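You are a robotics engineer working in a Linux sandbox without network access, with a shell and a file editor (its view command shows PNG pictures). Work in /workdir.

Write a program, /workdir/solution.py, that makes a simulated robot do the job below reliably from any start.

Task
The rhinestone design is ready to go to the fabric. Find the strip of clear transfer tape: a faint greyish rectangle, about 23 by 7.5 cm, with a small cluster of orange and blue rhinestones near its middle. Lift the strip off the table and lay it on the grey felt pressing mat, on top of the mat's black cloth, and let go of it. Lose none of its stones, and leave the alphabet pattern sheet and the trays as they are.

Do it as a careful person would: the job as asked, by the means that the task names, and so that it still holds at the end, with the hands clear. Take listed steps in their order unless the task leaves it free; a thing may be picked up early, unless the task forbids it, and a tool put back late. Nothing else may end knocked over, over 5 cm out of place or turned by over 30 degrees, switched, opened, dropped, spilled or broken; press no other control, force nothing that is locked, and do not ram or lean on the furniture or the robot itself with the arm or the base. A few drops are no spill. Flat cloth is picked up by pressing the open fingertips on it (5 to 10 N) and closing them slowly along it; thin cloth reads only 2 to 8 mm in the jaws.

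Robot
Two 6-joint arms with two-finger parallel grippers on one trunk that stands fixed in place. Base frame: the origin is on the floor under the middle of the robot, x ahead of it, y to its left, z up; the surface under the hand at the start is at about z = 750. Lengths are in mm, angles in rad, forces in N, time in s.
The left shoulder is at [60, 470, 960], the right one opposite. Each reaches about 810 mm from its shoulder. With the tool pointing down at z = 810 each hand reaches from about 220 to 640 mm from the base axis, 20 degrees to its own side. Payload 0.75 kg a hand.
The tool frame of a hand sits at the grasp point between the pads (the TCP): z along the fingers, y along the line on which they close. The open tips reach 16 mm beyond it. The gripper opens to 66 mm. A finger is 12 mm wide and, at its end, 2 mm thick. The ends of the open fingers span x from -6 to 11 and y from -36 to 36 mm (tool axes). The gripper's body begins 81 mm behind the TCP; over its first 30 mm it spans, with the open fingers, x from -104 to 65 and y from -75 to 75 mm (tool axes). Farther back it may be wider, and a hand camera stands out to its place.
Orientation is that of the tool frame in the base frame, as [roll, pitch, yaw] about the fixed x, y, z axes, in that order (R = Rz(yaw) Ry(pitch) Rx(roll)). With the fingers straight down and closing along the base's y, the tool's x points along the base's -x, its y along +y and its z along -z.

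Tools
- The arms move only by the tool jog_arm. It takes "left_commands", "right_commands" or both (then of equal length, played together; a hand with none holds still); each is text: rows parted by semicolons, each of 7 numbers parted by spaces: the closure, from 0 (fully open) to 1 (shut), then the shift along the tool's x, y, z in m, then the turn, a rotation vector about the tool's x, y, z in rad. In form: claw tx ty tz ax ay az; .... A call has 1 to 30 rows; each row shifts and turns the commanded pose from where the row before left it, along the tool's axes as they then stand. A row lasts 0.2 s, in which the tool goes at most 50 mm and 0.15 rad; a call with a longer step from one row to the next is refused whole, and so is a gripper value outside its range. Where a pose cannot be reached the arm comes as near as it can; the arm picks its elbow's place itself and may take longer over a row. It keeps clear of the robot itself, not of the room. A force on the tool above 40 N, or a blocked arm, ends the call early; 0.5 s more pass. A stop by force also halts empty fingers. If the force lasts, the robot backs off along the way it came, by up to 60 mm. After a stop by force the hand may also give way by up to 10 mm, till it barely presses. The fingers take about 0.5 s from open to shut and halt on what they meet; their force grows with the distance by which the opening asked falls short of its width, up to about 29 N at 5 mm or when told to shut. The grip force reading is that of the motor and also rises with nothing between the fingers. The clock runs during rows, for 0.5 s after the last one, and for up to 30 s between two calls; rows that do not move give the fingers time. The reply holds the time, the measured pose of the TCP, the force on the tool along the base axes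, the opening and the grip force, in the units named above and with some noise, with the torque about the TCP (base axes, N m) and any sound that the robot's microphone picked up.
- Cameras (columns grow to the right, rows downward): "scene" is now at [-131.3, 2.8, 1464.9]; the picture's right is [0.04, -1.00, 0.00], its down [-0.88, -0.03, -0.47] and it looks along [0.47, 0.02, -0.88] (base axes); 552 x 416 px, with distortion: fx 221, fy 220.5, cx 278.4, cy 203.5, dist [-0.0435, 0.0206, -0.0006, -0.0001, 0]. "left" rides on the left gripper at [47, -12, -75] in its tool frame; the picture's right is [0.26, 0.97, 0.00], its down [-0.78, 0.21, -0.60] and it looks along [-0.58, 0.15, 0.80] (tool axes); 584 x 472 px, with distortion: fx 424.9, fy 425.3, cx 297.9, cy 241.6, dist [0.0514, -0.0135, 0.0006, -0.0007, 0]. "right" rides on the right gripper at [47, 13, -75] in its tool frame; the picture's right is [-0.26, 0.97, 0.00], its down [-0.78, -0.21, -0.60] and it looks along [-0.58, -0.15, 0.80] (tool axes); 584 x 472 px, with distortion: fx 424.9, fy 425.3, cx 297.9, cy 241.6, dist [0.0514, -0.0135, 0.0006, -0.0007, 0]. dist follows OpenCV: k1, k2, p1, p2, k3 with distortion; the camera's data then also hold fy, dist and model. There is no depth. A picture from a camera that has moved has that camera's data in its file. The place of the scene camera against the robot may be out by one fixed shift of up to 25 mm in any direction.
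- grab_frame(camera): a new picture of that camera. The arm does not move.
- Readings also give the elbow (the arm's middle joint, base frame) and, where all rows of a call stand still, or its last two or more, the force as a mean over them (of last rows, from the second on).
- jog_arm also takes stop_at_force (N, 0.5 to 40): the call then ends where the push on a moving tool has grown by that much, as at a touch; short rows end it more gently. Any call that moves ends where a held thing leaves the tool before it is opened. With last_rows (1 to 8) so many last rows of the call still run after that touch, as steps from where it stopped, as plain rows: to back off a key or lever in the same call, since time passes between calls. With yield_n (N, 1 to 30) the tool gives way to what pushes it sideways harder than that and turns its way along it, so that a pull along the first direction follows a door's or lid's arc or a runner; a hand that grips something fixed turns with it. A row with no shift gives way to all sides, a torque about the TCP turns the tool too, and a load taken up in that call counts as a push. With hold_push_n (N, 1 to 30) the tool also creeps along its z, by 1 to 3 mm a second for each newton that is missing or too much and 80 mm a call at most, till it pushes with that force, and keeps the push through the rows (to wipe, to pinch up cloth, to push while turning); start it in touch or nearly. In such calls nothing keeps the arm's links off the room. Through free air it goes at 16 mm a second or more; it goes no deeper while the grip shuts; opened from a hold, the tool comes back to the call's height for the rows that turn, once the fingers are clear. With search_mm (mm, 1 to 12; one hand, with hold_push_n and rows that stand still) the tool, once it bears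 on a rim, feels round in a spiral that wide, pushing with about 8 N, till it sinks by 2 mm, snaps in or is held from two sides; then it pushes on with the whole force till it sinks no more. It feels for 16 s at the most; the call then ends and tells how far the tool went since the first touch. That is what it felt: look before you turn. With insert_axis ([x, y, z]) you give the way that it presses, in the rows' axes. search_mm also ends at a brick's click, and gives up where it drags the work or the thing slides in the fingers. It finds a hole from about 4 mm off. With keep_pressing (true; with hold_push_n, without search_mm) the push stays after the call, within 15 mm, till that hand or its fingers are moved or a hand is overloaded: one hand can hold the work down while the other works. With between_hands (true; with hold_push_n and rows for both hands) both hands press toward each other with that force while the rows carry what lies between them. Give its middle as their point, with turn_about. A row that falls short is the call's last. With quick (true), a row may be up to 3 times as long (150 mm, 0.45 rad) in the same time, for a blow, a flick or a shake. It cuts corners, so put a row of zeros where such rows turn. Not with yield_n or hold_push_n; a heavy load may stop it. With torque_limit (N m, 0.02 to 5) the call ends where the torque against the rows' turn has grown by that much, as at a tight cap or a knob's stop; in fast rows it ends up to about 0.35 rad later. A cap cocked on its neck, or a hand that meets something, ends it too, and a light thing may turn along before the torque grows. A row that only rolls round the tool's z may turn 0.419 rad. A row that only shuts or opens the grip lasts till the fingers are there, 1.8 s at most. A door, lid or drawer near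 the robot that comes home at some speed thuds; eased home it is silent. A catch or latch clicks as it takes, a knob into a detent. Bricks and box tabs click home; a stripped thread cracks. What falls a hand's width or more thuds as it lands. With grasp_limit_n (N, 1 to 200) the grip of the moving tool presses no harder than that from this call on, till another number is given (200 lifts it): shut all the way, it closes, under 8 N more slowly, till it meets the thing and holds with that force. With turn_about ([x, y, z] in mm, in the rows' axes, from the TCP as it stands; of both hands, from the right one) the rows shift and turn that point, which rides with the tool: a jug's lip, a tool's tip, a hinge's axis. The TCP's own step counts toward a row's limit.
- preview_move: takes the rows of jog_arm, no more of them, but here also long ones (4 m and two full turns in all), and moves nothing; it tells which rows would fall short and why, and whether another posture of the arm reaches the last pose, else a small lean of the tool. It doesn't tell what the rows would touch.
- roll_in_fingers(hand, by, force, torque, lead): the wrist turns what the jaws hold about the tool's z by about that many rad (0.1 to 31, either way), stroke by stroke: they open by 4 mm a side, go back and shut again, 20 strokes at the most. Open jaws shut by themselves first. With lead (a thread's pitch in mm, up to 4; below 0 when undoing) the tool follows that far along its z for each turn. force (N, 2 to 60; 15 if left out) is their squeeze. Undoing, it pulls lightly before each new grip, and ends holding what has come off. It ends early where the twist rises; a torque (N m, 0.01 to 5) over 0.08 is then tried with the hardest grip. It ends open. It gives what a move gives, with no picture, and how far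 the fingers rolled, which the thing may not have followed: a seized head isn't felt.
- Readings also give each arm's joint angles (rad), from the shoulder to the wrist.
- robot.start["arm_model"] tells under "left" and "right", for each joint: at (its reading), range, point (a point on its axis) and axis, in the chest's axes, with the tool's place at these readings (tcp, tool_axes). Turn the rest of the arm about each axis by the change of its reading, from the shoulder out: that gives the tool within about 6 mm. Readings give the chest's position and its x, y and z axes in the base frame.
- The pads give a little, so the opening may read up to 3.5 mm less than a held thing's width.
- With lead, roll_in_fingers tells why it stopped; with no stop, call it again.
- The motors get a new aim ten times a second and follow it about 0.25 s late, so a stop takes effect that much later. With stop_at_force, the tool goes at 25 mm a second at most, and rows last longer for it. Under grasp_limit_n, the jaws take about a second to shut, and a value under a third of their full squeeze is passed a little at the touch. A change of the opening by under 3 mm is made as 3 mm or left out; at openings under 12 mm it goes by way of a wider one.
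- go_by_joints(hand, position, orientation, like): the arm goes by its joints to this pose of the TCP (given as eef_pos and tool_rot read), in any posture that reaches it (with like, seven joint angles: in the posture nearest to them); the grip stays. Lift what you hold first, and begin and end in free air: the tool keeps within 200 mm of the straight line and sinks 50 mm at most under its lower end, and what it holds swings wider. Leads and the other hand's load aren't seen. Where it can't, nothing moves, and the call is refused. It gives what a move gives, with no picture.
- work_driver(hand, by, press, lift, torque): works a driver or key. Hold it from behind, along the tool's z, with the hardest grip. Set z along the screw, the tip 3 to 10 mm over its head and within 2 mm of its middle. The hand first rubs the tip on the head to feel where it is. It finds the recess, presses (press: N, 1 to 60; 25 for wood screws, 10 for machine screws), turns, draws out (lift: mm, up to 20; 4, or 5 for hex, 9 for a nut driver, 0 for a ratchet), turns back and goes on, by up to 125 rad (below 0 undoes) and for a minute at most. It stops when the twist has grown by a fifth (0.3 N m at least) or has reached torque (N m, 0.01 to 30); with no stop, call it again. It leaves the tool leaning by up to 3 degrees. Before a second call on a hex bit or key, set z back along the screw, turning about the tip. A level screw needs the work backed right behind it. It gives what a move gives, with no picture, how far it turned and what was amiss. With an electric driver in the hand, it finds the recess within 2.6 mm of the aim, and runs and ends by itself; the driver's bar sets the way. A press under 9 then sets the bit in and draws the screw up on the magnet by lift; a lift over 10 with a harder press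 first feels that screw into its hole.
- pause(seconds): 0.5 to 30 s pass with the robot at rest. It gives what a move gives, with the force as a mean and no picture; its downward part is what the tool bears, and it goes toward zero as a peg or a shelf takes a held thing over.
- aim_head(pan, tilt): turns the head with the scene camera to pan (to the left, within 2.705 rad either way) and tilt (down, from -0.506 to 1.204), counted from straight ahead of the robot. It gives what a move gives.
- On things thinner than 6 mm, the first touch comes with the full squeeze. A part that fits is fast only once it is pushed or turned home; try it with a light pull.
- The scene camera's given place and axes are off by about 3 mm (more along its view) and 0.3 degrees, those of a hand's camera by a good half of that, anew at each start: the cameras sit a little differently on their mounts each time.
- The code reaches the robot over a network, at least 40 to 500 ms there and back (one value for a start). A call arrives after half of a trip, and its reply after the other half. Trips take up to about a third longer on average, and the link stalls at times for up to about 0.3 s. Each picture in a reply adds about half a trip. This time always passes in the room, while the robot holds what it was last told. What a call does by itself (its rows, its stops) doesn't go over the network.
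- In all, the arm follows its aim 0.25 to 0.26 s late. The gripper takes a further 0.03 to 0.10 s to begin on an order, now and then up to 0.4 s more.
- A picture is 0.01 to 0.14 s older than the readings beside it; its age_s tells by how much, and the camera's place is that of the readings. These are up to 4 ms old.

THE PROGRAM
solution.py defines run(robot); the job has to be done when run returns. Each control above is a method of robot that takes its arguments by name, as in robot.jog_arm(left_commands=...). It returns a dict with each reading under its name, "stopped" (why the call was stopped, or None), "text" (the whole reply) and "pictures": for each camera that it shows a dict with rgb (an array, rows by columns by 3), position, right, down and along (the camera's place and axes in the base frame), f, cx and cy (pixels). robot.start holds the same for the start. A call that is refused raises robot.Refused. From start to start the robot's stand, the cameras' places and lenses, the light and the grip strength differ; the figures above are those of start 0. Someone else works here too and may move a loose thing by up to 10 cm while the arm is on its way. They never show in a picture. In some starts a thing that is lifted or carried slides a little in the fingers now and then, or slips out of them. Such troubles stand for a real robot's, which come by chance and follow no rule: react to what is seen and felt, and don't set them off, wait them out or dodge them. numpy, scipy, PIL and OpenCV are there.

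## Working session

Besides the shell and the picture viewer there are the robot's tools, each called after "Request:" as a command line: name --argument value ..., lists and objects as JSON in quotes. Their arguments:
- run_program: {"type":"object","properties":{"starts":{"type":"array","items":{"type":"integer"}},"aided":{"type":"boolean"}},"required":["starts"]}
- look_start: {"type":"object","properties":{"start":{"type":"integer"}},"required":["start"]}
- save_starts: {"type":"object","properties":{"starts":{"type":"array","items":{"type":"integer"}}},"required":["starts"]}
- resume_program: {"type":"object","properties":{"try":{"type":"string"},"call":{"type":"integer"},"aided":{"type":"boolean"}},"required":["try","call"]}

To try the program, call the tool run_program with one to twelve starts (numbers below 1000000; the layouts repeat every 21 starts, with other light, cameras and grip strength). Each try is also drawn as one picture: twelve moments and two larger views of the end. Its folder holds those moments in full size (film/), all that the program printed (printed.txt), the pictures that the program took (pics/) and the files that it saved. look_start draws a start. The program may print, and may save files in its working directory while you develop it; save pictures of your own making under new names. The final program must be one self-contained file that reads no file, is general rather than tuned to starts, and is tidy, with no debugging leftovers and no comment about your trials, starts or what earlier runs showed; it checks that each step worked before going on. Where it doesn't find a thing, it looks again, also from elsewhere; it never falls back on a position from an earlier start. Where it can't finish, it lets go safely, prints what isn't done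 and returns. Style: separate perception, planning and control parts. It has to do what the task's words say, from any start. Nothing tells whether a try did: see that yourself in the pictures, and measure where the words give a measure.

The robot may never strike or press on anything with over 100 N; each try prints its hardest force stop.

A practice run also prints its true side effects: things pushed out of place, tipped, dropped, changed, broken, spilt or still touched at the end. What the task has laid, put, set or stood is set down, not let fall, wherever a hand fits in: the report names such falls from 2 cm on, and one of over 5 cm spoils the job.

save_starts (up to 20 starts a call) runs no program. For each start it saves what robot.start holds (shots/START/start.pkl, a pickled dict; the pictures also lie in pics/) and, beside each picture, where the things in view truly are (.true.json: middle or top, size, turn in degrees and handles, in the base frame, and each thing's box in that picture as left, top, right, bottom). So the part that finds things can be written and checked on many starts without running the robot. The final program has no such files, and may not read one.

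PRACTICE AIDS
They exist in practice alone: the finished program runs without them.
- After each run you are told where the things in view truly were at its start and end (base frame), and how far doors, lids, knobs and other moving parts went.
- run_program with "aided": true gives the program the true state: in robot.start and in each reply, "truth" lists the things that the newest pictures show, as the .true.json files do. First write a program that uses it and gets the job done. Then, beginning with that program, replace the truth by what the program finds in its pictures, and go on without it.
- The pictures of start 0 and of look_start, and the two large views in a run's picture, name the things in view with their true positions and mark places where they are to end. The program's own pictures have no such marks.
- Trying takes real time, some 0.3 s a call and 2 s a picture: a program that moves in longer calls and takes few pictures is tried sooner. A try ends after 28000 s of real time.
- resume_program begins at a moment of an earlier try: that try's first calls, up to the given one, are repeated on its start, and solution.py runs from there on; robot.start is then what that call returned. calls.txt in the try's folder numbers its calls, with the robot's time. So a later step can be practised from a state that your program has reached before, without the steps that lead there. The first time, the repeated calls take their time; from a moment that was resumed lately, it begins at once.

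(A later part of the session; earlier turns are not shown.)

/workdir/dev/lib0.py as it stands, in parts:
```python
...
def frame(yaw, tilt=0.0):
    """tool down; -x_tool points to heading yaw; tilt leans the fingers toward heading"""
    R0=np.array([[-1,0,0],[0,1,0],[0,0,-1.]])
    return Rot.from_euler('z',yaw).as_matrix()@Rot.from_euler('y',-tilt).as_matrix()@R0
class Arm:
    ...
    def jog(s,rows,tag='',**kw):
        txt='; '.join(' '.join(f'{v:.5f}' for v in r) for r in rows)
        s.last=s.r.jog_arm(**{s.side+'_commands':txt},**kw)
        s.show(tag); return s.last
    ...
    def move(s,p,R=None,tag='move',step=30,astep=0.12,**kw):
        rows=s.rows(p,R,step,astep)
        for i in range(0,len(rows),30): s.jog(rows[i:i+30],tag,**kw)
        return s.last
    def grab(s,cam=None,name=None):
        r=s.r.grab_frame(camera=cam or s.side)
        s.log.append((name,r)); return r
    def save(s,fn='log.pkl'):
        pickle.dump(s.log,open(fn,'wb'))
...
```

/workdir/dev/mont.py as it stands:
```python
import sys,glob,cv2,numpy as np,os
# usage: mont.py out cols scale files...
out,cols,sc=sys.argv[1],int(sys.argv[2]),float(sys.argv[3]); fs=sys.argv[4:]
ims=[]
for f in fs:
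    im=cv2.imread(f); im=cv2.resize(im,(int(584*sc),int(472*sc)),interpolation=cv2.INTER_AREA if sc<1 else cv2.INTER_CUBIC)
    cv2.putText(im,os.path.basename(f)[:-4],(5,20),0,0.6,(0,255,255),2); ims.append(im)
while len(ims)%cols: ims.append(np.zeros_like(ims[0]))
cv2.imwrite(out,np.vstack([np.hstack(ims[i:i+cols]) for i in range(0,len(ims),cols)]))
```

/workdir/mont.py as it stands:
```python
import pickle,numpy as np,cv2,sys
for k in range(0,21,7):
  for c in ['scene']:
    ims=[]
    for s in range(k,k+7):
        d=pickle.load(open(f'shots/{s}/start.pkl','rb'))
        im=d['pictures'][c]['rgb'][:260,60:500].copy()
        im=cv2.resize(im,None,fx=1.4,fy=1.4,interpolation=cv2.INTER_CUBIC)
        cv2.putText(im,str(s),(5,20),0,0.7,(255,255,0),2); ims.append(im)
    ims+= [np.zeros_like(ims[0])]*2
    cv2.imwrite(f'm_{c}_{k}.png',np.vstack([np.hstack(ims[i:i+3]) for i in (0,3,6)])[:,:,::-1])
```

Request:
run_program --starts '[2,0]' --aided true

```text
start 2: the program ran to its end; ended at 30 s after 24 calls; force stops 0; side effects: transfer tape is still touched; picture: runs/004_start2/film.png
truly, at the start (base frame, mm): transfer tape middle [445.0, -38.0, 750.0], its own corners [[547.0, -96.0, 750.0], [392.0, 68.0, 750.0], [342.0, 21.0, 750.0], [497.0, -143.0, 750.0]], 100% lying open; pressing mat top [336.0, 230.0, 762.0], turned -135.0 degrees; black patch middle [334.0, 228.0, 762.0], its own corners [[350.0, 379.0, 762.0], [189.0, 187.0, 762.0], [319.0, 78.0, 762.0], [480.0, 270.0, 762.0]], 100% lying open; pressing mat middle [336.0, 230.0, 756.0], turned -135.0 degrees; tray of orange stones middle [537.0, 481.0, 755.0], turned 135.0 degrees; pattern sheet middle [601.0, 64.0, 750.0], its own corners [[779.0, 25.0, 750.0], [578.0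, 244.0, 750.0], [423.0, 102.0, 750.0], [624.0, -117.0, 750.0]], 100% lying open; tray of green stones middle [643.0, 375.0, 755.0], turned 135.0 degrees
truly, at the end (base frame, mm): transfer tape middle [388.0, 14.0, 875.0], its own corners [[414.0, 29.0, 769.0], [394.0, 60.0, 923.0], [359.0, 23.0, 920.0], [368.0, -22.0, 772.0]], 16% lying open; pressing mat top [336.0, 230.0, 762.0], turned -135.0 degrees; rhinestone middle [402.0, 22.0, 877.0], turned -135.0 degrees; rhinestone middle [404.0, 24.0, 877.0], turned 45.0 degrees; rhinestone middle [406.0, 27.0, 877.0], turned 35.0 degrees; rhinestone middle [402.0, 21.0, 865.0], turned -94.0 degrees; rhinestone middle [405.0, 24.0, 865.0], turned 42.0 degrees; black patch middle [334.0, 228.0, 762.0], its own corners [[350.0, 379.0, 762.0], [189.0, 187.0, 762.0], [319.0, 78.0, 762.0], [480.0, 270.0, 762.0]], 100% lying open; pressing mat middle [336.0, 230.0, 756.0], turned -135.0 degrees; pattern sheet middle [601.0, 64.0, 750.0], its own corners [[779.0, 25.0, 750.0], [578.0, 244.0, 750.0], [423.0, 102.0, 750.0], [624.0, -117.0, 750.0]], 100% lying open; roll of transfer tape middle [615.0, -354.0, 784.0], turned 135.0 degrees; pink sorting tray middle [702.0, -282.0, 755.0], turned -130.0 degrees; tray of blue stones middle [749.0, 156.0, 755.0], turned 135.0 degrees; tweezer leg middle [778.0, -74.0, 754.0], turned to -0.0 degrees (shut 0.0, open 4.0); tweezers middle [786.0, -72.0, 754.0], turned 135.0 degrees
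truly, parts that move: tweezer leg turns from 0 (shut) to 4 (open) degrees: -0 at the start, -0 to -0 on the way, -0 at the end
orners': [[537.0, -68.0, 750.0], [405.0, 50.0, 750.0], [368.0, 14.0, 750.0], [492.0, -119.0, 750.0]], 'lies_open': 0.8}
time: 20.4
left_eef_pos: [396.6, 10.5, 764.8]
left_tool_rot: [-3.122, -0.009, -2.383]
left_wrist_force: [4.9, -5.4, 11.2]
left_mean force: [0.19, 0.46, 11.63]
left_torque: [0.16, 0.31, 0.01]
left_finger_gap: 1.9
left_gripper_force: 3.5
left_joint angles: [0.937, 1.005, 0.0, 0.929, 0.007, 1.187, 1.693]
left_elbow: [229.0, 240.1, 1071.0]
right_eef_pos: [327.5, -261.8, 949.7]
right_tool_rot: [3.133, 0.194, -2.248]
right_wrist_force: [5.3, 3.9, -2.5]
right_mean force: [6.36, 5.25, -1.56]
right_torque: [-0.1, 0.01, 0.01]
right_finger_gap: 65.9
right_gripper_force: 0.1
right_joint angles: [0.627, -0.108, 0.0, 2.086, 0.072, 0.981, -0.304]
right_elbow: [81.9, -454.0, 1265.1]
left joints allow a turn about the tool's z of: [4.712, -1.222]
chest position: [0.1, 0.1, 960.0]
chest axes: [[1.0, 0.0, 0.0002], [0.0, 1.0, 0.0], [-0.0002, 0.0, 1.0]]
head pan, tilt: [0.257, 0.984]
[lift] t=22.0 p=[391.   18.2 764.7] rot=[3.114, -0.002, -2.383] F=[11.0, -13.3, -5.6] T=[-0.29, -0.15, 0.02] gap=1.7 gf=2.9 q=[0.937, 1.004, 0.0, 0.929, 0.007, 1.236, 1.693] stop=None pics=[]
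      tape {'centre': [430.0, -17.0, 754.0], 'top_z': 777.0, 'own_corners': [[529.0, -61.0, 750.0], [397.0, 58.0, 750.0], [361.0, 21.0, 750.0], [484.0, -112.0, 750.0]], 'lies_open': 0.8}
[lift] t=24.2 p=[388.7  21.1 806.6] rot=[3.093, 0.002, -2.384] F=[0.9, -0.1, -7.8] T=[-0.3, -0.12, 0.01] gap=1.7 gf=2.7 q=[0.937, 0.941, 0.0, 0.908, 0.005, 1.34, 1.693] stop=None pics=[]
      tape {'centre': [418.0, -10.0, 772.0], 'top_z': 819.0, 'own_corners': [[510.0, -54.0, 750.0], [394.0, 61.0, 789.0], [358.0, 23.0, 786.0], [463.0, -103.0, 750.0]], 'lies_open': 0.72}
[lift] t=26.6 p=[386.5  22.  866.4] rot=[3.093, 0.002, -2.384] F=[0.5, -1.0, -7.9] T=[-0.36, -0.15, -0.02] gap=1.7 gf=3.0 q=[0.939, 0.867, 0.0, 0.846, 0.005, 1.477, 1.696] stop=None pics=[]
      tape {'centre': [402.0, 3.0, 810.0], 'top_z': 879.0, 'own_corners': [[478.0, -23.0, 750.0], [392.0, 62.0, 849.0], [356.0, 24.0, 847.0], [433.0, -74.0, 750.0]], 'lies_open': 0.54}
[lift] t=29.2 p=[388.   20.4 939.9] rot=[3.096, 0.002, -2.384] F=[-1.4, 1.3, -7.6] T=[-0.28, -0.11, -0.03] gap=1.7 gf=2.9 q=[0.939, 0.866, 0.0, 0.606, 0.005, 1.716, 1.696] stop=None pics=[]
      tape {'centre': [388.0, 15.0, 874.0], 'top_z': 952.0, 'own_corners': [[413.0, 30.0, 768.0], [394.0, 60.0, 922.0], [358.0, 23.0, 919.0], [368.0, -21.0, 771.0]], 'lies_open': 0.15}

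start 0: the program ran to its end; ended at 25 s after 24 calls; force stops 0; side effects: none; picture: runs/004_start0/film.png
truly, at the start (base frame, mm): transfer tape middle [515.0, -38.0, 750.0], its own corners [[617.0, -96.0, 750.0], [463.0, 68.0, 750.0], [413.0, 21.0, 750.0], [568.0, -143.0, 750.0]], 100% lying open; pressing mat top [407.0, 230.0, 762.0], turned -135.0 degrees; black patch middle [405.0, 228.0, 762.0], its own corners [[420.0, 379.0, 762.0], [260.0, 187.0, 762.0], [390.0, 78.0, 762.0], [551.0, 270.0, 762.0]], 100% lying open; pressing mat middle [407.0, 230.0, 756.0], turned -135.0 degrees; pattern sheet middle [672.0, 64.0, 750.0], its own corners [[849.0, 25.0, 750.0], [649.0, 244.0, 750.0], [494.0, 102.0, 750.0], [694.0, -117.0, 750.0]], 100% lying open; tray of orange stones middle [608.0, 481.0, 755.0], turned 135.0 degrees; tray of green stones middle [714.0, 375.0, 755.0], turned 135.0 degrees
truly, at the end (base frame, mm): transfer tape middle [495.0, -48.0, 750.0], its own corners [[599.0, -104.0, 750.0], [440.0, 57.0, 750.0], [391.0, 8.0, 750.0], [551.0, -152.0, 750.0]], 100% lying open; pressing mat top [407.0, 230.0, 762.0], turned -135.0 degrees; black patch middle [405.0, 228.0, 762.0], its own corners [[420.0, 379.0, 762.0], [260.0, 187.0, 762.0], [390.0, 78.0, 762.0], [551.0, 270.0, 762.0]], 100% lying open; pressing mat middle [407.0, 230.0, 756.0], turned -135.0 degrees; pattern sheet middle [672.0, 64.0, 750.0], its own corners [[849.0, 25.0, 750.0], [649.0, 244.0, 750.0], [494.0, 102.0, 750.0], [694.0, -117.0, 750.0]], 100% lying open; roll of transfer tape middle [686.0, -354.0, 784.0], turned 135.0 degrees; tray of blue stones middle [820.0, 156.0, 755.0], turned 135.0 degrees
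truly, parts that move: tweezer leg turns from 0 (shut) to 4 (open) degrees: -0 at the start, -0 to -0 on the way, -0 at the end
: [[607.0, -115.0, 750.0], [450.0, 48.0, 750.0], [401.0, 0.0, 750.0], [557.0, -163.0, 750.0]], 'lies_open': 1.0}
time: 15.6
left_eef_pos: [461.1, 20.8, 767.7]
left_tool_rot: [-3.138, 0.275, 2.319]
left_wrist_force: [-4.3, 5.7, 12.7]
left_mean force: [-4.13, 5.92, 11.58]
left_torque: [0.23, 0.26, 0.02]
left_finger_gap: 0.0
left_gripper_force: 22.7
left_joint angles: [0.843, 0.939, 0.0, 1.079, -0.003, 0.85, 0.023]
left_elbow: [244.2, 263.0, 1089.0]
right_eef_pos: [329.7, -260.0, 947.8]
right_tool_rot: [3.133, 0.194, -2.246]
right_wrist_force: [5.0, 4.4, -2.0]
right_mean force: [5.27, 3.91, -1.76]
right_torque: [-0.01, 0.1, -0.04]
right_finger_gap: 65.9
right_gripper_force: 0.1
right_joint angles: [0.627, -0.096, 0.0, 2.08, 0.073, 0.974, -0.307]
right_elbow: [85.1, -452.1, 1264.1]
left joints allow a turn about the tool's z of: [2.967, -2.967]
chest position: [-0.2, 0.1, 959.9]
chest axes: [[1.0, 0.0, 0.0001], [0.0, 1.0, 0.0], [-0.0001, 0.0, 1.0]]
head pan, tilt: [0.037, 1.086]
[lift] t=17.3 p=[454.9  27.2 767.4] rot=[-3.14, 0.228, 2.319] F=[1.8, -2.1, -3.1] T=[-0.29, -0.25, -0.02] gap=0.0 gf=22.4 q=[0.843, 0.935, 0.0, 1.079, -0.003, 0.901, 0.023] stop=None pics=[]
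      tape {'centre': [497.0, -51.0, 750.0], 'top_z': 750.0, 'own_corners': [[601.0, -108.0, 750.0], [443.0, 54.0, 750.0], [394.0, 7.0, 750.0], [552.0, -155.0, 750.0]], 'lies_open': 1.0}
[lift] t=19.4 p=[449.8  31.4 803.7] rot=[-3.14, 0.199, 2.318] F=[-1.8, 3.3, -8.3] T=[-0.28, -0.3, -0.03] gap=0.0 gf=22.5 q=[0.845, 0.871, 0.0, 1.068, -0.003, 1.004, 0.023] stop=None pics=[]
      tape {'centre': [495.0, -48.0, 750.0], 'top_z': 750.0, 'own_corners': [[599.0, -104.0, 750.0], [440.0, 57.0, 750.0], [391.0, 8.0, 750.0], [551.0, -152.0, 750.0]], 'lies_open': 1.0}
[lift] t=21.8 p=[449.7  31.  863.2] rot=[-3.14, 0.199, 2.318] F=[-1.5, 1.6, -9.4] T=[-0.27, -0.27, -0.04] gap=0.0 gf=22.8 q=[0.846, 0.794, 0.0, 1.009, -0.003, 1.141, 0.021] stop=None pics=[]
      tape {'centre': [495.0, -48.0, 750.0], 'top_z': 750.0, 'own_corners': [[599.0, -104.0, 750.0], [440.0, 57.0, 750.0], [391.0, 8.0, 750.0], [551.0, -152.0, 750.0]], 'lies_open': 1.0}
[lift] t=24.4 p=[449.3  30.8 933.6] rot=[-3.14, 0.199, 2.316] F=[-2.0, 2.1, -8.5] T=[-0.3, -0.23, -0.01] gap=0.0 gf=22.7 q=[0.846, 0.747, 0.0, 0.859, -0.003, 1.337, 0.021] stop=None pics=[]
      tape {'centre': [495.0, -48.0, 750.0], 'top_z': 750.0, 'own_corners': [[599.0, -104.0, 750.0], [440.0, 57.0, 750.0], [391.0, 8.0, 750.0], [551.0, -152.0, 750.0]], 'lies_open': 1.0}
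```

```bash
cd /workdir; for r in runs/004_start2 runs/004_start0; do grep -E '^\[|^      tape' $r/printed.txt | grep -v "^\[{" | cut -c1-330 | head -14; echo; done;  python3 dev/mont.py v.png 4 0.8 $(ls runs/004_start2/pics/*.png | tail -n +4);python3 dev/mont.py v2.png 4 0.8 $(ls runs/004_start0/pics/*.png | tail -n +4| head -8)
```

```text
[park] t=2.2 p=[ 328.3 -259.6  949.4] rot=[3.133, 0.19, -2.244] F=[10.9, 8.9, 1.6] T=[-0.26, 0.26, 0.05] gap=65.9 gf=0.0 q=[0.632, -0.099, 0.0, 2.079, 0.07, 0.983, -0.3] stop=None pics=[]
      tape {'centre': [445.0, -38.0, 750.0], 'top_z': 750.0, 'own_corners': [[547.0, -96.0, 750.0], [392.0, 68.0, 750.0], [342.0, 21.0, 750.0], [497.0, -143.0, 750.0]], 'lies_open': 1.0}
[over] t=4.8 p=[397.5  15.6 871.7] rot=[-3.138, 0.005, -2.393] F=[-14.2, 21.1, -2.0] T=[-0.26, -0.1, -0.02] gap=59.1 gf=0.0 q=[0.934, 0.869, 0.0, 0.826, -0.005, 1.445, 1.682] stop=None pics=[]
      tape {'centre': [445.0, -38.0, 750.0], 'top_z': 750.0, 'own_corners': [[547.0, -96.0, 750.0], [392.0, 68.0, 750.0], [342.0, 21.0, 750.0], [497.0, -143.0, 750.0]], 'lies_open': 1.0}
[low] t=6.5 p=[397.6  13.3 788.5] rot=[-3.134, 0.005, -2.376] F=[2.5, -3.0, 5.1] T=[0.3, 0.13, -0.11] gap=59.1 gf=0.1 q=[0.935, 0.969, 0.0, 0.915, -0.005, 1.25, 1.702] stop=None pics=[]
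      tape {'centre': [445.0, -38.0, 750.0], 'top_z': 750.0, 'own_corners': [[547.0, -96.0, 750.0], [392.0, 68.0, 750.0], [342.0, 21.0, 750.0], [497.0, -143.0, 750.0]], 'lies_open': 1.0}
[low] t=7.3 p=[394.7  14.  784.5] rot=[-3.14, -0.004, -2.381] F=[3.4, -3.7, 4.4] T=[0.32, 0.13, 0.05] gap=59.1 gf=0.0 q=[0.935, 0.969, 0.0, 0.929, 0.005, 1.243, 1.695] stop=None pics=[]
      tape {'centre': [445.0, -38.0, 750.0], 'top_z': 750.0, 'own_corners': [[547.0, -96.0, 750.0], [392.0, 68.0, 750.0], [342.0, 21.0, 750.0], [497.0, -143.0, 750.0]], 'lies_open': 1.0}
[press] t=11.0 p=[396.2  11.4 764.6] rot=[-3.124, -0.007, -2.383] F=[-0.9, 1.5, 11.2] T=[0.04, -0.06, 0.05] gap=58.7 gf=0.0 q=[0.935, 1.002, 0.0, 0.934, 0.007, 1.189, 1.693] stop=None pics=[]
      tape {'centre': [446.0, -40.0, 750.0], 'top_z': 750.0, 'own_corners': [[548.0, -99.0, 750.0], [394.0, 66.0, 750.0], [344.0, 19.0, 750.0], [499.0, -146.0, 750.0]], 'lies_open': 1.0}
[close] t=20.4 p=[396.6  10.5 764.8] rot=[-3.122, -0.009, -2.383] F=[4.9, -5.4, 11.2] T=[0.16, 0.31, 0.01] gap=1.9 gf=3.5 q=[0.937, 1.005, 0.0, 0.929, 0.007, 1.187, 1.693] stop=None pics=[]
      tape {'centre': [437.0, -25.0, 753.0], 'top_z': 777.0, 'own_corners': [[537.0, -68.0, 750.0], [405.0, 50.0, 750.0], [368.0, 14.0, 750.0], [492.0, -119.0, 750.0]], 'lies_open': 0.8}
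[lift] t=22.0 p=[391.   18.2 764.7] rot=[3.114, -0.002, -2.383] F=[11.0, -13.3, -5.6] T=[-0.29, -0.15, 0.02] gap=1.7 gf=2.9 q=[0.937, 1.004, 0.0, 0.929, 0.007, 1.236, 1.693] stop=None pics=[]
      tape {'centre': [430.0, -17.0, 754.0], 'top_z': 777.0, 'own_corners': [[529.0, -61.0, 750.0], [397.0, 58.0, 750.0], [361.0, 21.0, 750.0], [484.0, -112.0, 750.0]], 'lies_open': 0.8}

[park] t=2.2 p=[ 330.4 -257.8  948.3] rot=[3.135, 0.187, -2.246] F=[11.7, 8.7, 1.6] T=[-0.28, 0.22, 0.08] gap=65.9 gf=0.1 q=[0.634, -0.087, 0.0, 2.068, 0.065, 0.984, -0.295] stop=None pics=[]
      tape {'centre': [515.0, -38.0, 750.0], 'top_z': 750.0, 'own_corners': [[617.0, -96.0, 750.0], [463.0, 68.0, 750.0], [413.0, 21.0, 750.0], [568.0, -143.0, 750.0]], 'lies_open': 1.0}
[over] t=4.6 p=[456.2  27.6 871.9] rot=[3.136, 0.244, 2.332] F=[-17.5, 19.7, -1.3] T=[-0.15, -0.18, 0.01] gap=50.0 gf=0.0 q=[0.845, 0.778, 0.0, 1.014, -0.016, 1.105, 0.04] stop=None pics=[]
      tape {'centre': [515.0, -38.0, 750.0], 'top_z': 750.0, 'own_corners': [[617.0, -96.0, 750.0], [463.0, 68.0, 750.0], [413.0, 21.0, 750.0], [568.0, -143.0, 750.0]], 'lies_open': 1.0}
[low] t=6.3 p=[460.9  19.8 789.9] rot=[3.14, 0.26, 2.321] F=[2.4, -2.4, 5.4] T=[0.32, 0.29, 0.03] gap=50.0 gf=0.0 q=[0.846, 0.913, 0.0, 1.045, -0.01, 0.923, 0.03] stop=None pics=[]
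      tape {'centre': [515.0, -38.0, 750.0], 'top_z': 750.0, 'own_corners': [[617.0, -96.0, 750.0], [463.0, 68.0, 750.0], [413.0, 21.0, 750.0], [568.0, -143.0, 750.0]], 'lies_open': 1.0}
[low] t=7.1 p=[456.   24.5 779.1] rot=[-3.138, 0.246, 2.325] F=[7.9, -9.1, 1.6] T=[0.36, 0.25, -0.01] gap=50.0 gf=0.1 q=[0.846, 0.913, 0.0, 1.08, -0.005, 0.901, 0.03] stop=None pics=[]
      tape {'centre': [515.0, -38.0, 750.0], 'top_z': 750.0, 'own_corners': [[617.0, -96.0, 750.0], [463.0, 68.0, 750.0], [413.0, 21.0, 750.0], [568.0, -143.0, 750.0]], 'lies_open': 1.0}
[press] t=10.8 p=[458.8  21.  768.8] rot=[-3.138, 0.272, 2.325] F=[-3.2, 4.7, 12.7] T=[0.45, 0.17, 0.12] gap=50.0 gf=0.0 q=[0.846, 0.932, 0.0, 1.086, -0.005, 0.852, 0.03] stop=None pics=[]
      tape {'centre': [517.0, -40.0, 750.0], 'top_z': 750.0, 'own_corners': [[619.0, -99.0, 750.0], [465.0, 66.0, 750.0], [415.0, 19.0, 750.0], [570.0, -146.0, 750.0]], 'lies_open': 1.0}
[close] t=15.6 p=[461.1  20.8 767.7] rot=[-3.138, 0.275, 2.319] F=[-4.3, 5.7, 12.7] T=[0.23, 0.26, 0.02] gap=0.0 gf=22.7 q=[0.843, 0.939, 0.0, 1.079, -0.003, 0.85, 0.023] stop=None pics=[]
      tape {'centre': [504.0, -57.0, 750.0], 'top_z': 750.0, 'own_corners': [[607.0, -115.0, 750.0], [450.0, 48.0, 750.0], [401.0, 0.0, 750.0], [557.0, -163.0, 750.0]], 'lies_open': 1.0}
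[lift] t=17.3 p=[454.9  27.2 767.4] rot=[-3.14, 0.228, 2.319] F=[1.8, -2.1, -3.1] T=[-0.29, -0.25, -0.02] gap=0.0 gf=22.4 q=[0.843, 0.935, 0.0, 1.079, -0.003, 0.901, 0.023] stop=None pics=[]
      tape {'centre': [497.0, -51.0, 750.0], 'top_z': 750.0, 'own_corners': [[601.0, -108.0, 750.0], [443.0, 54.0, 750.0], [394.0, 7.0, 750.0], [552.0, -155.0, 750.0]], 'lies_open': 1.0}
```

View /workdir/v.png

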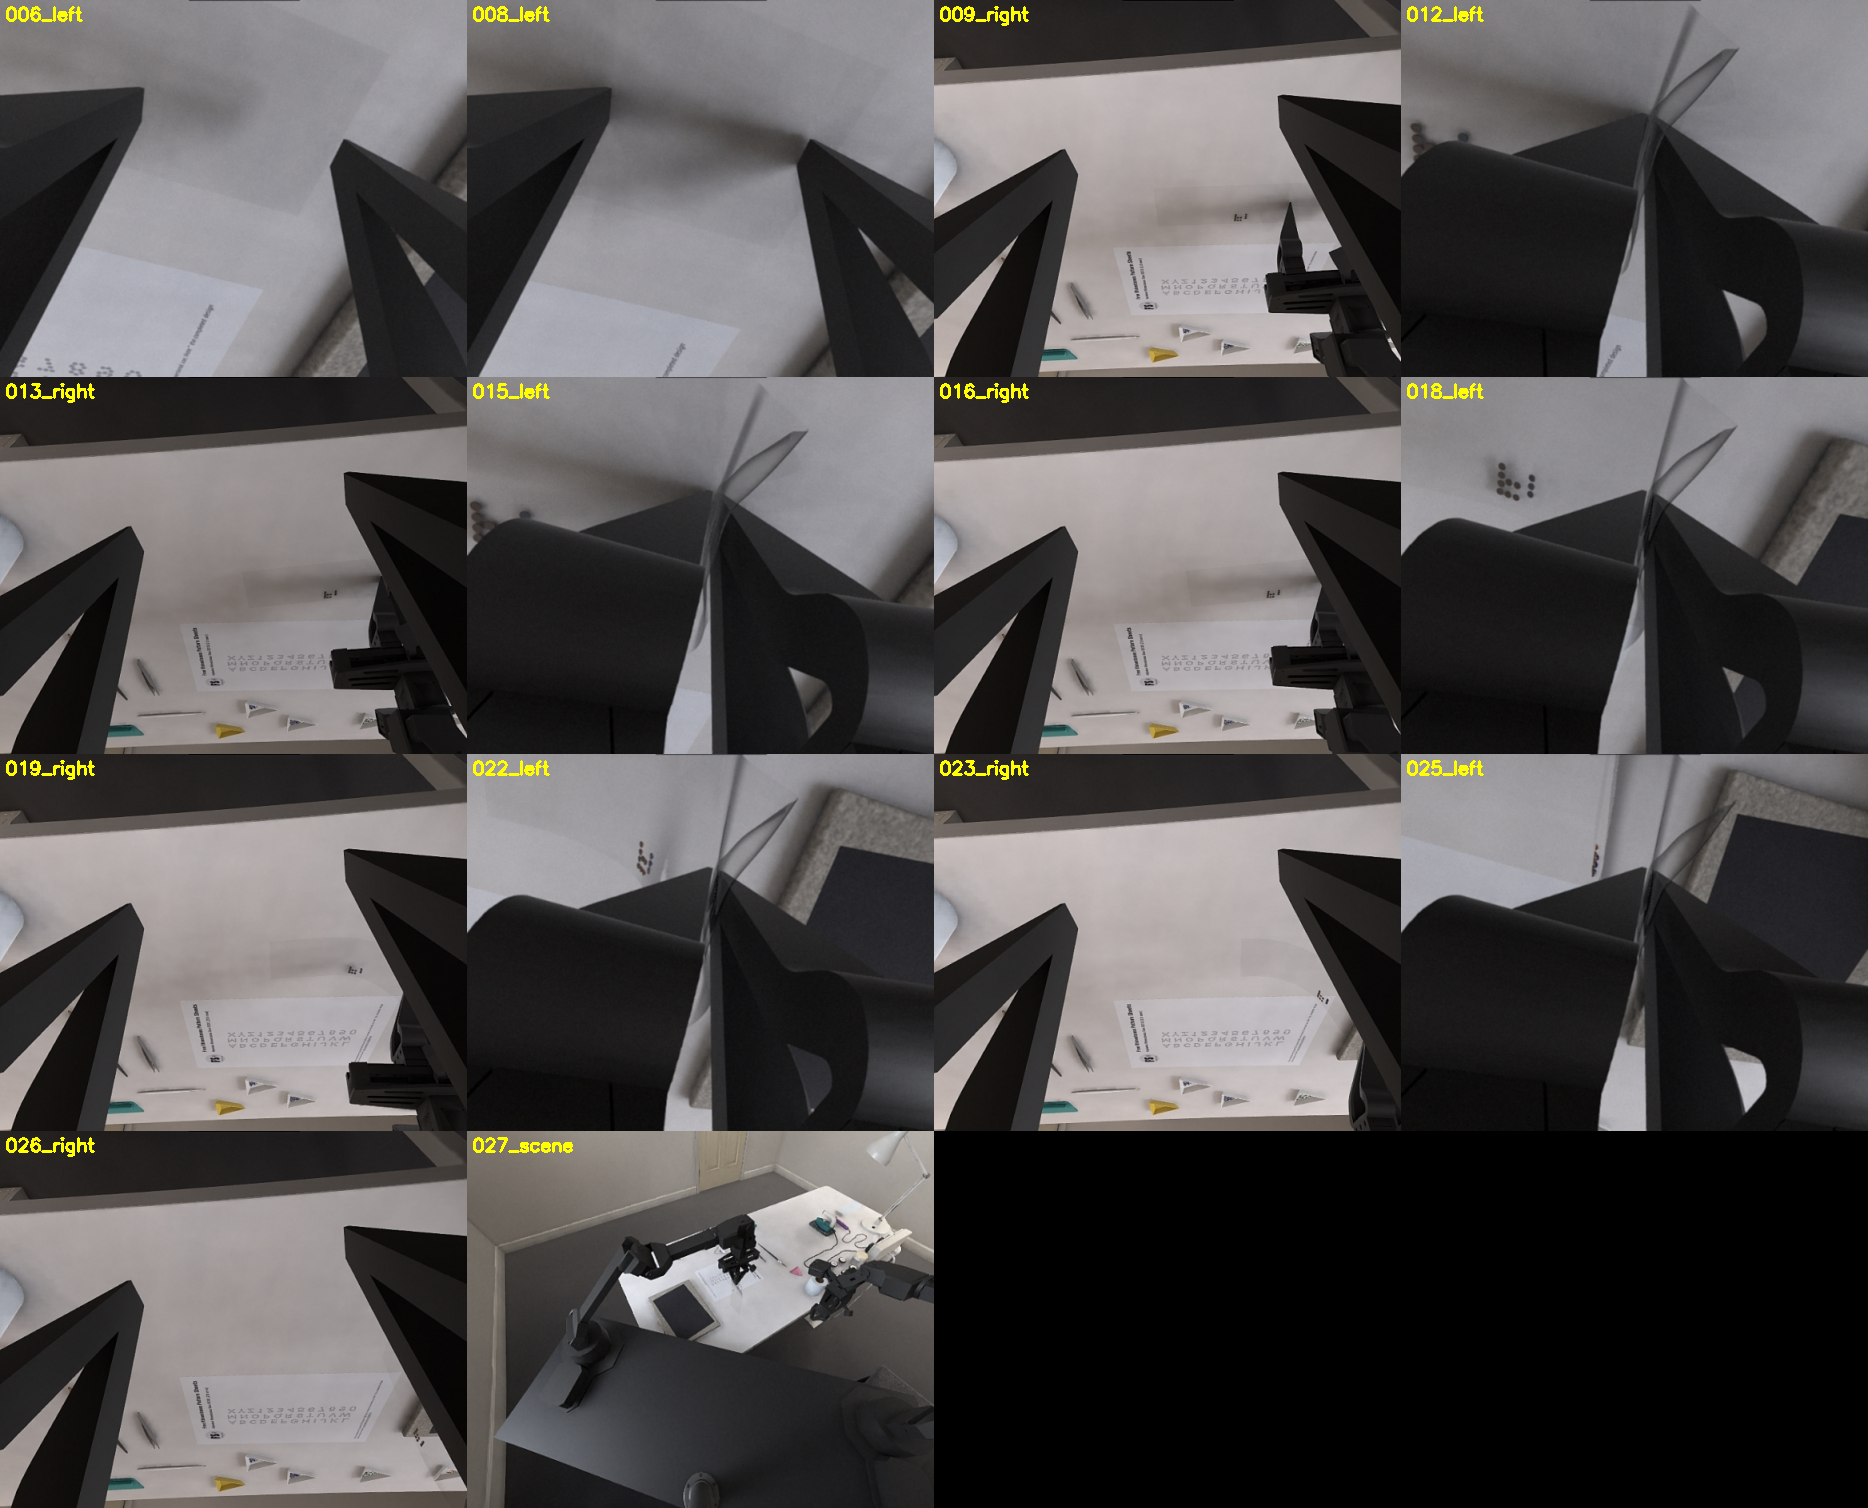

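View /workdir/v2.png

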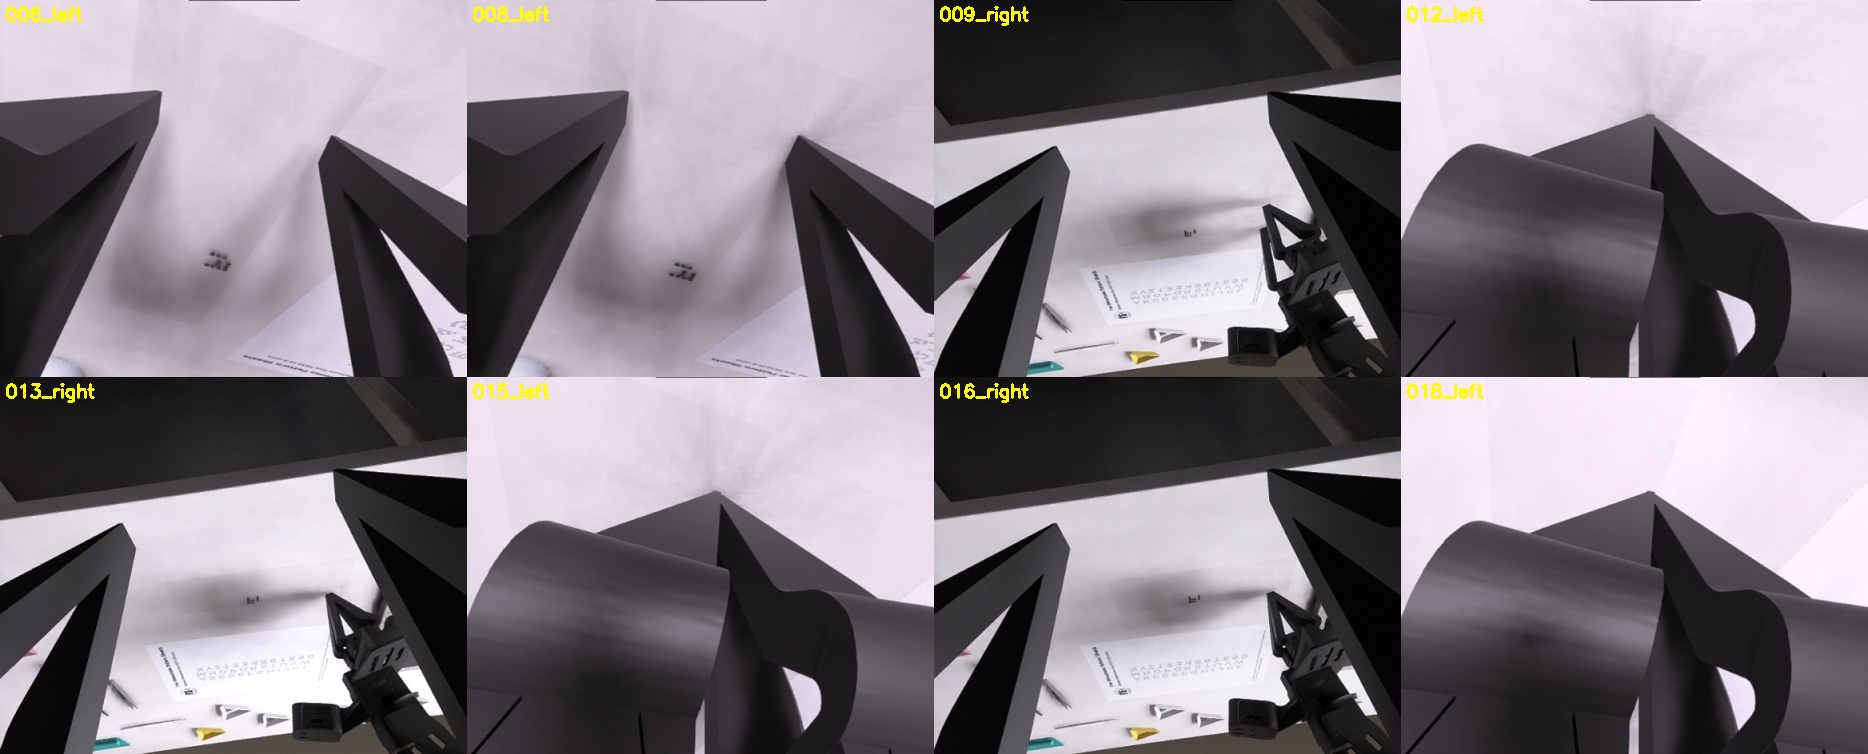

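```bash
cd /workdir; tail -3 runs/004_start2/calls.txt; cat > dev/e3.py <<'E'
def run(robot):
    A=Arm(robot,'left'); A.claw=1
    A.jog([[1,0,0,0,0,0,0]])
    c=np.array([334.,228,762]); v=np.array([np.cos(np.radians(50)),np.sin(np.radians(50)),0])
    # free end trails toward +v (tool -y)
    R=frame(np.radians(50)+np.pi/2)
    print(A.R[:,1],R[:,1])
    A.move(A.p+[0,0,25],None,'up',step=10)
    end=c+v*112
    top=762+16
    A.move([*end[:2],965],R,'carry',step=15,astep=0.08)
    A.grab(); A.grab('scene')
    for d,h in [(0,165),(20,148),(50,128),(85,100),(135,42),(155,6)]:
        A.move([*(end-v*d)[:2],top+h],R,f'lay{d}',step=8)
        if d in (20,85,155): A.grab(); A.grab('scene')
    A.jog([[k,0,0,0,0,0,0] for k in np.linspace(1,0.0,15)],'open'); A.claw=0
    A.grab()
    A.move(A.p+[0,0,40],R,'up',step=8); A.grab()
    A.move(A.p+[0,0,120],R,'up',step=15); A.grab()
    A.move([*(c-v*130)[:2],960],frame(np.radians(50)),'look'); A.grab(); A.grab('scene')
    A.save()
E
cat dev/lib0.py dev/e3.py > solution.py
```

```text
22 29.2 s grab_frame
23 29.4 s grab_frame
24 29.5 s grab_frame
```

Request:
resume_program --try "runs/004_start2" --call 24 --aided true

```text
start 2: the program ran to its end; ended at 56 s after 26 calls; force stops 0; side effects: none; picture: runs/005_start2/film.png
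truly, at the start (base frame, mm): transfer tape middle [445.0, -38.0, 750.0], its own corners [[547.0, -96.0, 750.0], [392.0, 68.0, 750.0], [342.0, 21.0, 750.0], [497.0, -143.0, 750.0]], 100% lying open; pressing mat top [336.0, 230.0, 762.0], turned -135.0 degrees; black patch middle [334.0, 228.0, 762.0], its own corners [[350.0, 379.0, 762.0], [189.0, 187.0, 762.0], [319.0, 78.0, 762.0], [480.0, 270.0, 762.0]], 100% lying open; pressing mat middle [336.0, 230.0, 756.0], turned -135.0 degrees; tray of orange stones middle [537.0, 481.0, 755.0], turned 135.0 degrees; pattern sheet middle [601.0, 64.0, 750.0], its own corners [[779.0, 25.0, 750.0], [578.0, 244.0, 750.0], [423.0, 102.0, 750.0], [624.0, -117.0, 750.0]], 100% lying open; tray of green stones middle [643.0, 375.0, 755.0], turned 135.0 degrees
truly, at the end (base frame, mm): transfer tape middle [374.0, 271.0, 766.0], its own corners [[417.0, 376.0, 762.0], [288.0, 217.0, 766.0], [329.0, 183.0, 768.0], [470.0, 333.0, 761.0]], 92% lying open; pressing mat top [336.0, 230.0, 762.0], turned -135.0 degrees; black patch middle [334.0, 228.0, 762.0], its own corners [[350.0, 379.0, 762.0], [189.0, 187.0, 762.0], [319.0, 78.0, 762.0], [480.0, 270.0, 762.0]], 100% lying open; pressing mat middle [336.0, 230.0, 756.0], turned -135.0 degrees; roll of transfer tape middle [615.0, -354.0, 784.0], turned 135.0 degrees; pattern sheet middle [601.0, 64.0, 750.0], its own corners [[779.0, 25.0, 750.0], [578.0, 244.0, 750.0], [423.0, 102.0, 750.0], [624.0, -117.0, 750.0]], 100% lying open; pink sorting tray middle [702.0, -282.0, 755.0], turned -130.0 degrees
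truly, parts that move: tweezer leg turns from 0 (shut) to 4 (open) degrees: -0 at the start, -0 to -0 on the way, -0 at the end
.0, 1.96, 0.01, 0.983, 3.06] stop=None pics=[]
      tape {'centre': [379.0, 283.0, 835.0], 'top_z': 889.0, 'own_corners': [[374.0, 332.0, 763.0], [318.0, 253.0, 857.0], [364.0, 228.0, 853.0], [430.0, 292.0, 762.0]], 'lies_open': 0.48}
[lay135] t=44.2 p=[353.4 249.5 876.4] rot=[3.133, 0.0, -0.712] F=[-2.9, 3.2, 3.2] T=[-0.09, -0.06, -0.03] gap=1.7 gf=3.1 q=[0.639, 0.197, 0.0, 1.96, 0.012, 0.983, 3.061] stop=None pics=[]
      tape {'centre': [378.0, 282.0, 834.0], 'top_z': 887.0, 'own_corners': [[374.0, 332.0, 763.0], [317.0, 252.0, 855.0], [363.0, 228.0, 851.0], [430.0, 292.0, 763.0]], 'lies_open': 0.49}
[lay155] t=45.4 p=[348.3 244.7 865.8] rot=[3.127, -0.005, -0.721] F=[1.5, -1.4, 6.0] T=[0.26, 0.22, -0.09] gap=1.7 gf=3.4 q=[0.654, 0.213, 0.0, 1.981, 0.017, 0.942, 3.065] stop=None pics=[]
      tape {'centre': [375.0, 279.0, 828.0], 'top_z': 876.0, 'own_corners': [[374.0, 332.0, 763.0], [312.0, 248.0, 845.0], [358.0, 223.0, 841.0], [430.0, 292.0, 762.0]], 'lies_open': 0.51}
[open] t=49.4 p=[346.5 245.2 863.5] rot=[3.12, 0.003, -0.723] F=[0.5, 0.2, 4.0] T=[0.15, 0.3, -0.01] gap=65.9 gf=0.0 q=[0.654, 0.216, 0.0, 1.984, 0.026, 0.946, 3.058] stop=None pics=[]
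      tape {'centre': [374.0, 271.0, 766.0], 'top_z': 787.0, 'own_corners': [[417.0, 376.0, 762.0], [288.0, 217.0, 766.0], [329.0, 183.0, 768.0], [470.0, 333.0, 761.0]], 'lies_open': 0.92}
[up] t=50.9 p=[344.  250.3 874.8] rot=[3.119, 0.035, -0.716] F=[0.3, -1.3, -9.6] T=[-0.25, -0.21, 0.03] gap=65.9 gf=0.2 q=[0.648, 0.199, 0.0, 1.965, 0.023, 1.012, 3.061] stop=None pics=[]
      tape {'centre': [374.0, 271.0, 766.0], 'top_z': 787.0, 'own_corners': [[417.0, 376.0, 762.0], [288.0, 217.0, 766.0], [329.0, 183.0, 768.0], [470.0, 333.0, 761.0]], 'lies_open': 0.92}
[up] t=52.7 p=[346.4 252.8 950.1] rot=[3.121, 0.009, -0.715] F=[1.3, -1.3, -8.9] T=[-0.27, -0.22, 0.06] gap=65.9 gf=0.0 q=[0.637, 0.07, 0.0, 1.859, 0.021, 1.222, 3.056] stop=None pics=[]
      tape {'centre': [374.0, 271.0, 766.0], 'top_z': 787.0, 'own_corners': [[417.0, 376.0, 762.0], [288.0, 217.0, 766.0], [329.0, 183.0, 768.0], [470.0, 333.0, 761.0]], 'lies_open': 0.92}
[look] t=56.0 p=[252.2 131.8 972.1] rot=[-3.112, 0.009, -2.255] F=[-5.6, 12.5, -4.6] T=[-0.13, -0.15, 0.0] gap=65.9 gf=0.0 q=[1.063, 0.119, 0.0, 1.719, -0.019, 1.279, 1.955] stop=None pics=[]
      tape {'centre': [374.0, 271.0, 766.0], 'top_z': 787.0, 'own_corners': [[417.0, 376.0, 762.0], [288.0, 217.0, 766.0], [329.0, 183.0, 768.0], [470.0, 333.0, 761.0]], 'lies_open': 0.92}
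```

```bash
cd /workdir; cut -c1-260 runs/005_start2/printed.txt | head -20;  python3 dev/mont.py v.png 4 0.8 $(ls runs/005_start2/pics/*.png | tail -n 13)
```

```text
[] t=30.4 p=[388.   20.3 941.4] rot=[3.098, 0.0, -2.384] F=[7.0, -9.5, -2.8] T=[-0.1, 0.05, -0.06] gap=1.7 gf=2.6 q=[0.939, 0.864, 0.0, 0.602, 0.005, 1.719, 1.696] stop=None pics=[]
      tape {'centre': [389.0, 14.0, 876.0], 'top_z': 954.0, 'own_corners': [[415.0, 28.0, 770.0], [394.0, 60.0, 924.0], [359.0, 23.0, 921.0], [368.0, -22.0, 773.0]], 'lies_open': 0.16}
[-0.7  0.7  0. ] [-0.6 -0.8  0. ]
[up] t=31.6 p=[388.1  19.9 986.1] rot=[3.136, -0.004, -2.384] F=[-15.5, 21.3, -6.6] T=[-0.29, -0.12, -0.09] gap=1.7 gf=2.6 q=[0.939, 0.878, 0.0, 0.421, 0.005, 1.847, 1.696] stop=None pics=[]
      tape {'centre': [391.0, 12.0, 921.0], 'top_z': 998.0, 'own_corners': [[420.0, 23.0, 815.0], [395.0, 60.0, 967.0], [360.0, 23.0, 965.0], [372.0, -25.0, 818.0]], 'lies_open': 0.18}
[carry] t=36.6 p=[405.7 312.4 957.4] rot=[3.129, 0.026, -0.712] F=[15.0, -6.9, 0.6] T=[0.21, 0.27, -0.02] gap=1.7 gf=3.0 q=[0.426, 0.138, 0.0, 1.745, 0.003, 1.288, 2.854] stop=None pics=[]
      tape {'centre': [400.0, 307.0, 890.0], 'top_z': 969.0, 'own_corners': [[359.0, 315.0, 789.0], [368.0, 316.0, 937.0], [409.0, 285.0, 935.0], [418.0, 283.0, 784.0]], 'lies_open': 0.12}
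[lay0] t=37.8 p=[405.1 314.2 943.2] rot=[3.136, -0.002, -0.691] F=[14.2, -7.7, 0.3] T=[0.11, 0.25, -0.03] gap=1.7 gf=3.1 q=[0.422, 0.131, 0.0, 1.805, 0.005, 1.206, 2.869] stop=None pics=[]
      tape {'centre': [402.0, 309.0, 876.0], 'top_z': 954.0, 'own_corners': [[364.0, 318.0, 773.0], [369.0, 317.0, 922.0], [411.0, 288.0, 921.0], [425.0, 286.0, 770.0]], 'lies_open': 0.1}
[lay20] t=39.2 p=[395.2 301.3 930.3] rot=[-3.134, -0.011, -0.691] F=[11.1, -4.8, 1.9] T=[0.06, 0.31, 0.0] gap=1.7 gf=2.9 q=[0.469, 0.131, 0.0, 1.852, -0.005, 1.148, 2.922] stop=None pics=[]
      tape {'centre': [401.0, 310.0, 864.0], 'top_z': 941.0, 'own_corners': [[373.0, 330.0, 763.0], [359.0, 304.0, 908.0], [403.0, 276.0, 907.0], [430.0, 292.0, 762.0]], 'lies_open': 0.18}
[lay50] t=41.2 p=[374.1 273.9 914.1] rot=[-3.133, -0.021, -0.696] F=[1.8, -1.3, 5.1] T=[0.1, 0.32, -0.01] gap=1.7 gf=2.4 q=[0.562, 0.131, 0.0, 1.909, -0.007, 1.077, 3.007] stop=None pics=[]
      tape {'centre': [390.0, 295.0, 856.0], 'top_z': 925.0, 'own_corners': [[375.0, 332.0, 763.0], [338.0, 276.0, 892.0], [383.0, 251.0, 890.0], [430.0, 292.0, 762.0]], 'lies_open': 0.34}
[lay85] t=43.2 p=[354.9 250.6 878.1] rot=[3.133, -0.005, -0.71] F=[0.9, 0.1, 6.6] T=[0.24, 0.26, -0.03] gap=1.7 gf=3.0 q=[0.635, 0.194, 0.0, 1.96, 0.01, 0.983, 3.06] stop=None pics=[]
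      tape {'centre': [379.0, 283.0, 835.0], 'top_z': 889.0, 'own_corners': [[374.0, 332.0, 763.0], [318.0, 253.0, 857.0], [364.0, 228.0, 853.0], [430.0, 292.0, 762.0]], 'lies_open': 0.48}
[lay135] t=44.2 p=[353.4 249.5 876.4] rot=[3.133, 0.0, -0.712] F=[-2.9, 3.2, 3.2] T=[-0.09, -0.06, -0.03] gap=1.7 gf=3.1 q=[0.639, 0.197, 0.0, 1.96, 0.012, 0.983, 3.061] stop=None pics=[]
      tape {'centre': [378.0, 282.0, 834.0], 'top_z': 887.0, 'own_corners': [[374.0, 332.0, 763.0], [317.0, 252.0, 855.0], [363.0, 228.0, 851.0], [430.0, 292.0, 763.0]], 'lies_open': 0.49}
[lay155] t=45.4 p=[348.3 244.7 865.8] rot=[3.127, -0.005, -0.721] F=[1.5, -1.4, 6.0] T=[0.26, 0.22, -0.09] gap=1.7 gf=3.4 q=[0.654, 0.213, 0.0, 1.981, 0.017, 0.942, 3.065] stop=None pics=[]
      tape {'centre': [375.0, 279.0, 828.0], 'top_z': 876.0, 'own_corners': [[374.0, 332.0, 763.0], [312.0, 248.0, 845.0], [358.0, 223.0, 841.0], [430.0, 292.0, 762.0]], 'lies_open': 0.51}
[open] t=49.4 p=[346.5 245.2 863.5] rot=[3.12, 0.003, -0.723] F=[0.5, 0.2, 4.0] T=[0.15, 0.3, -0.01] gap=65.9 gf=0.0 q=[0.654, 0.216, 0.0, 1.984, 0.026, 0.946, 3.058] stop=None pics=[]
```

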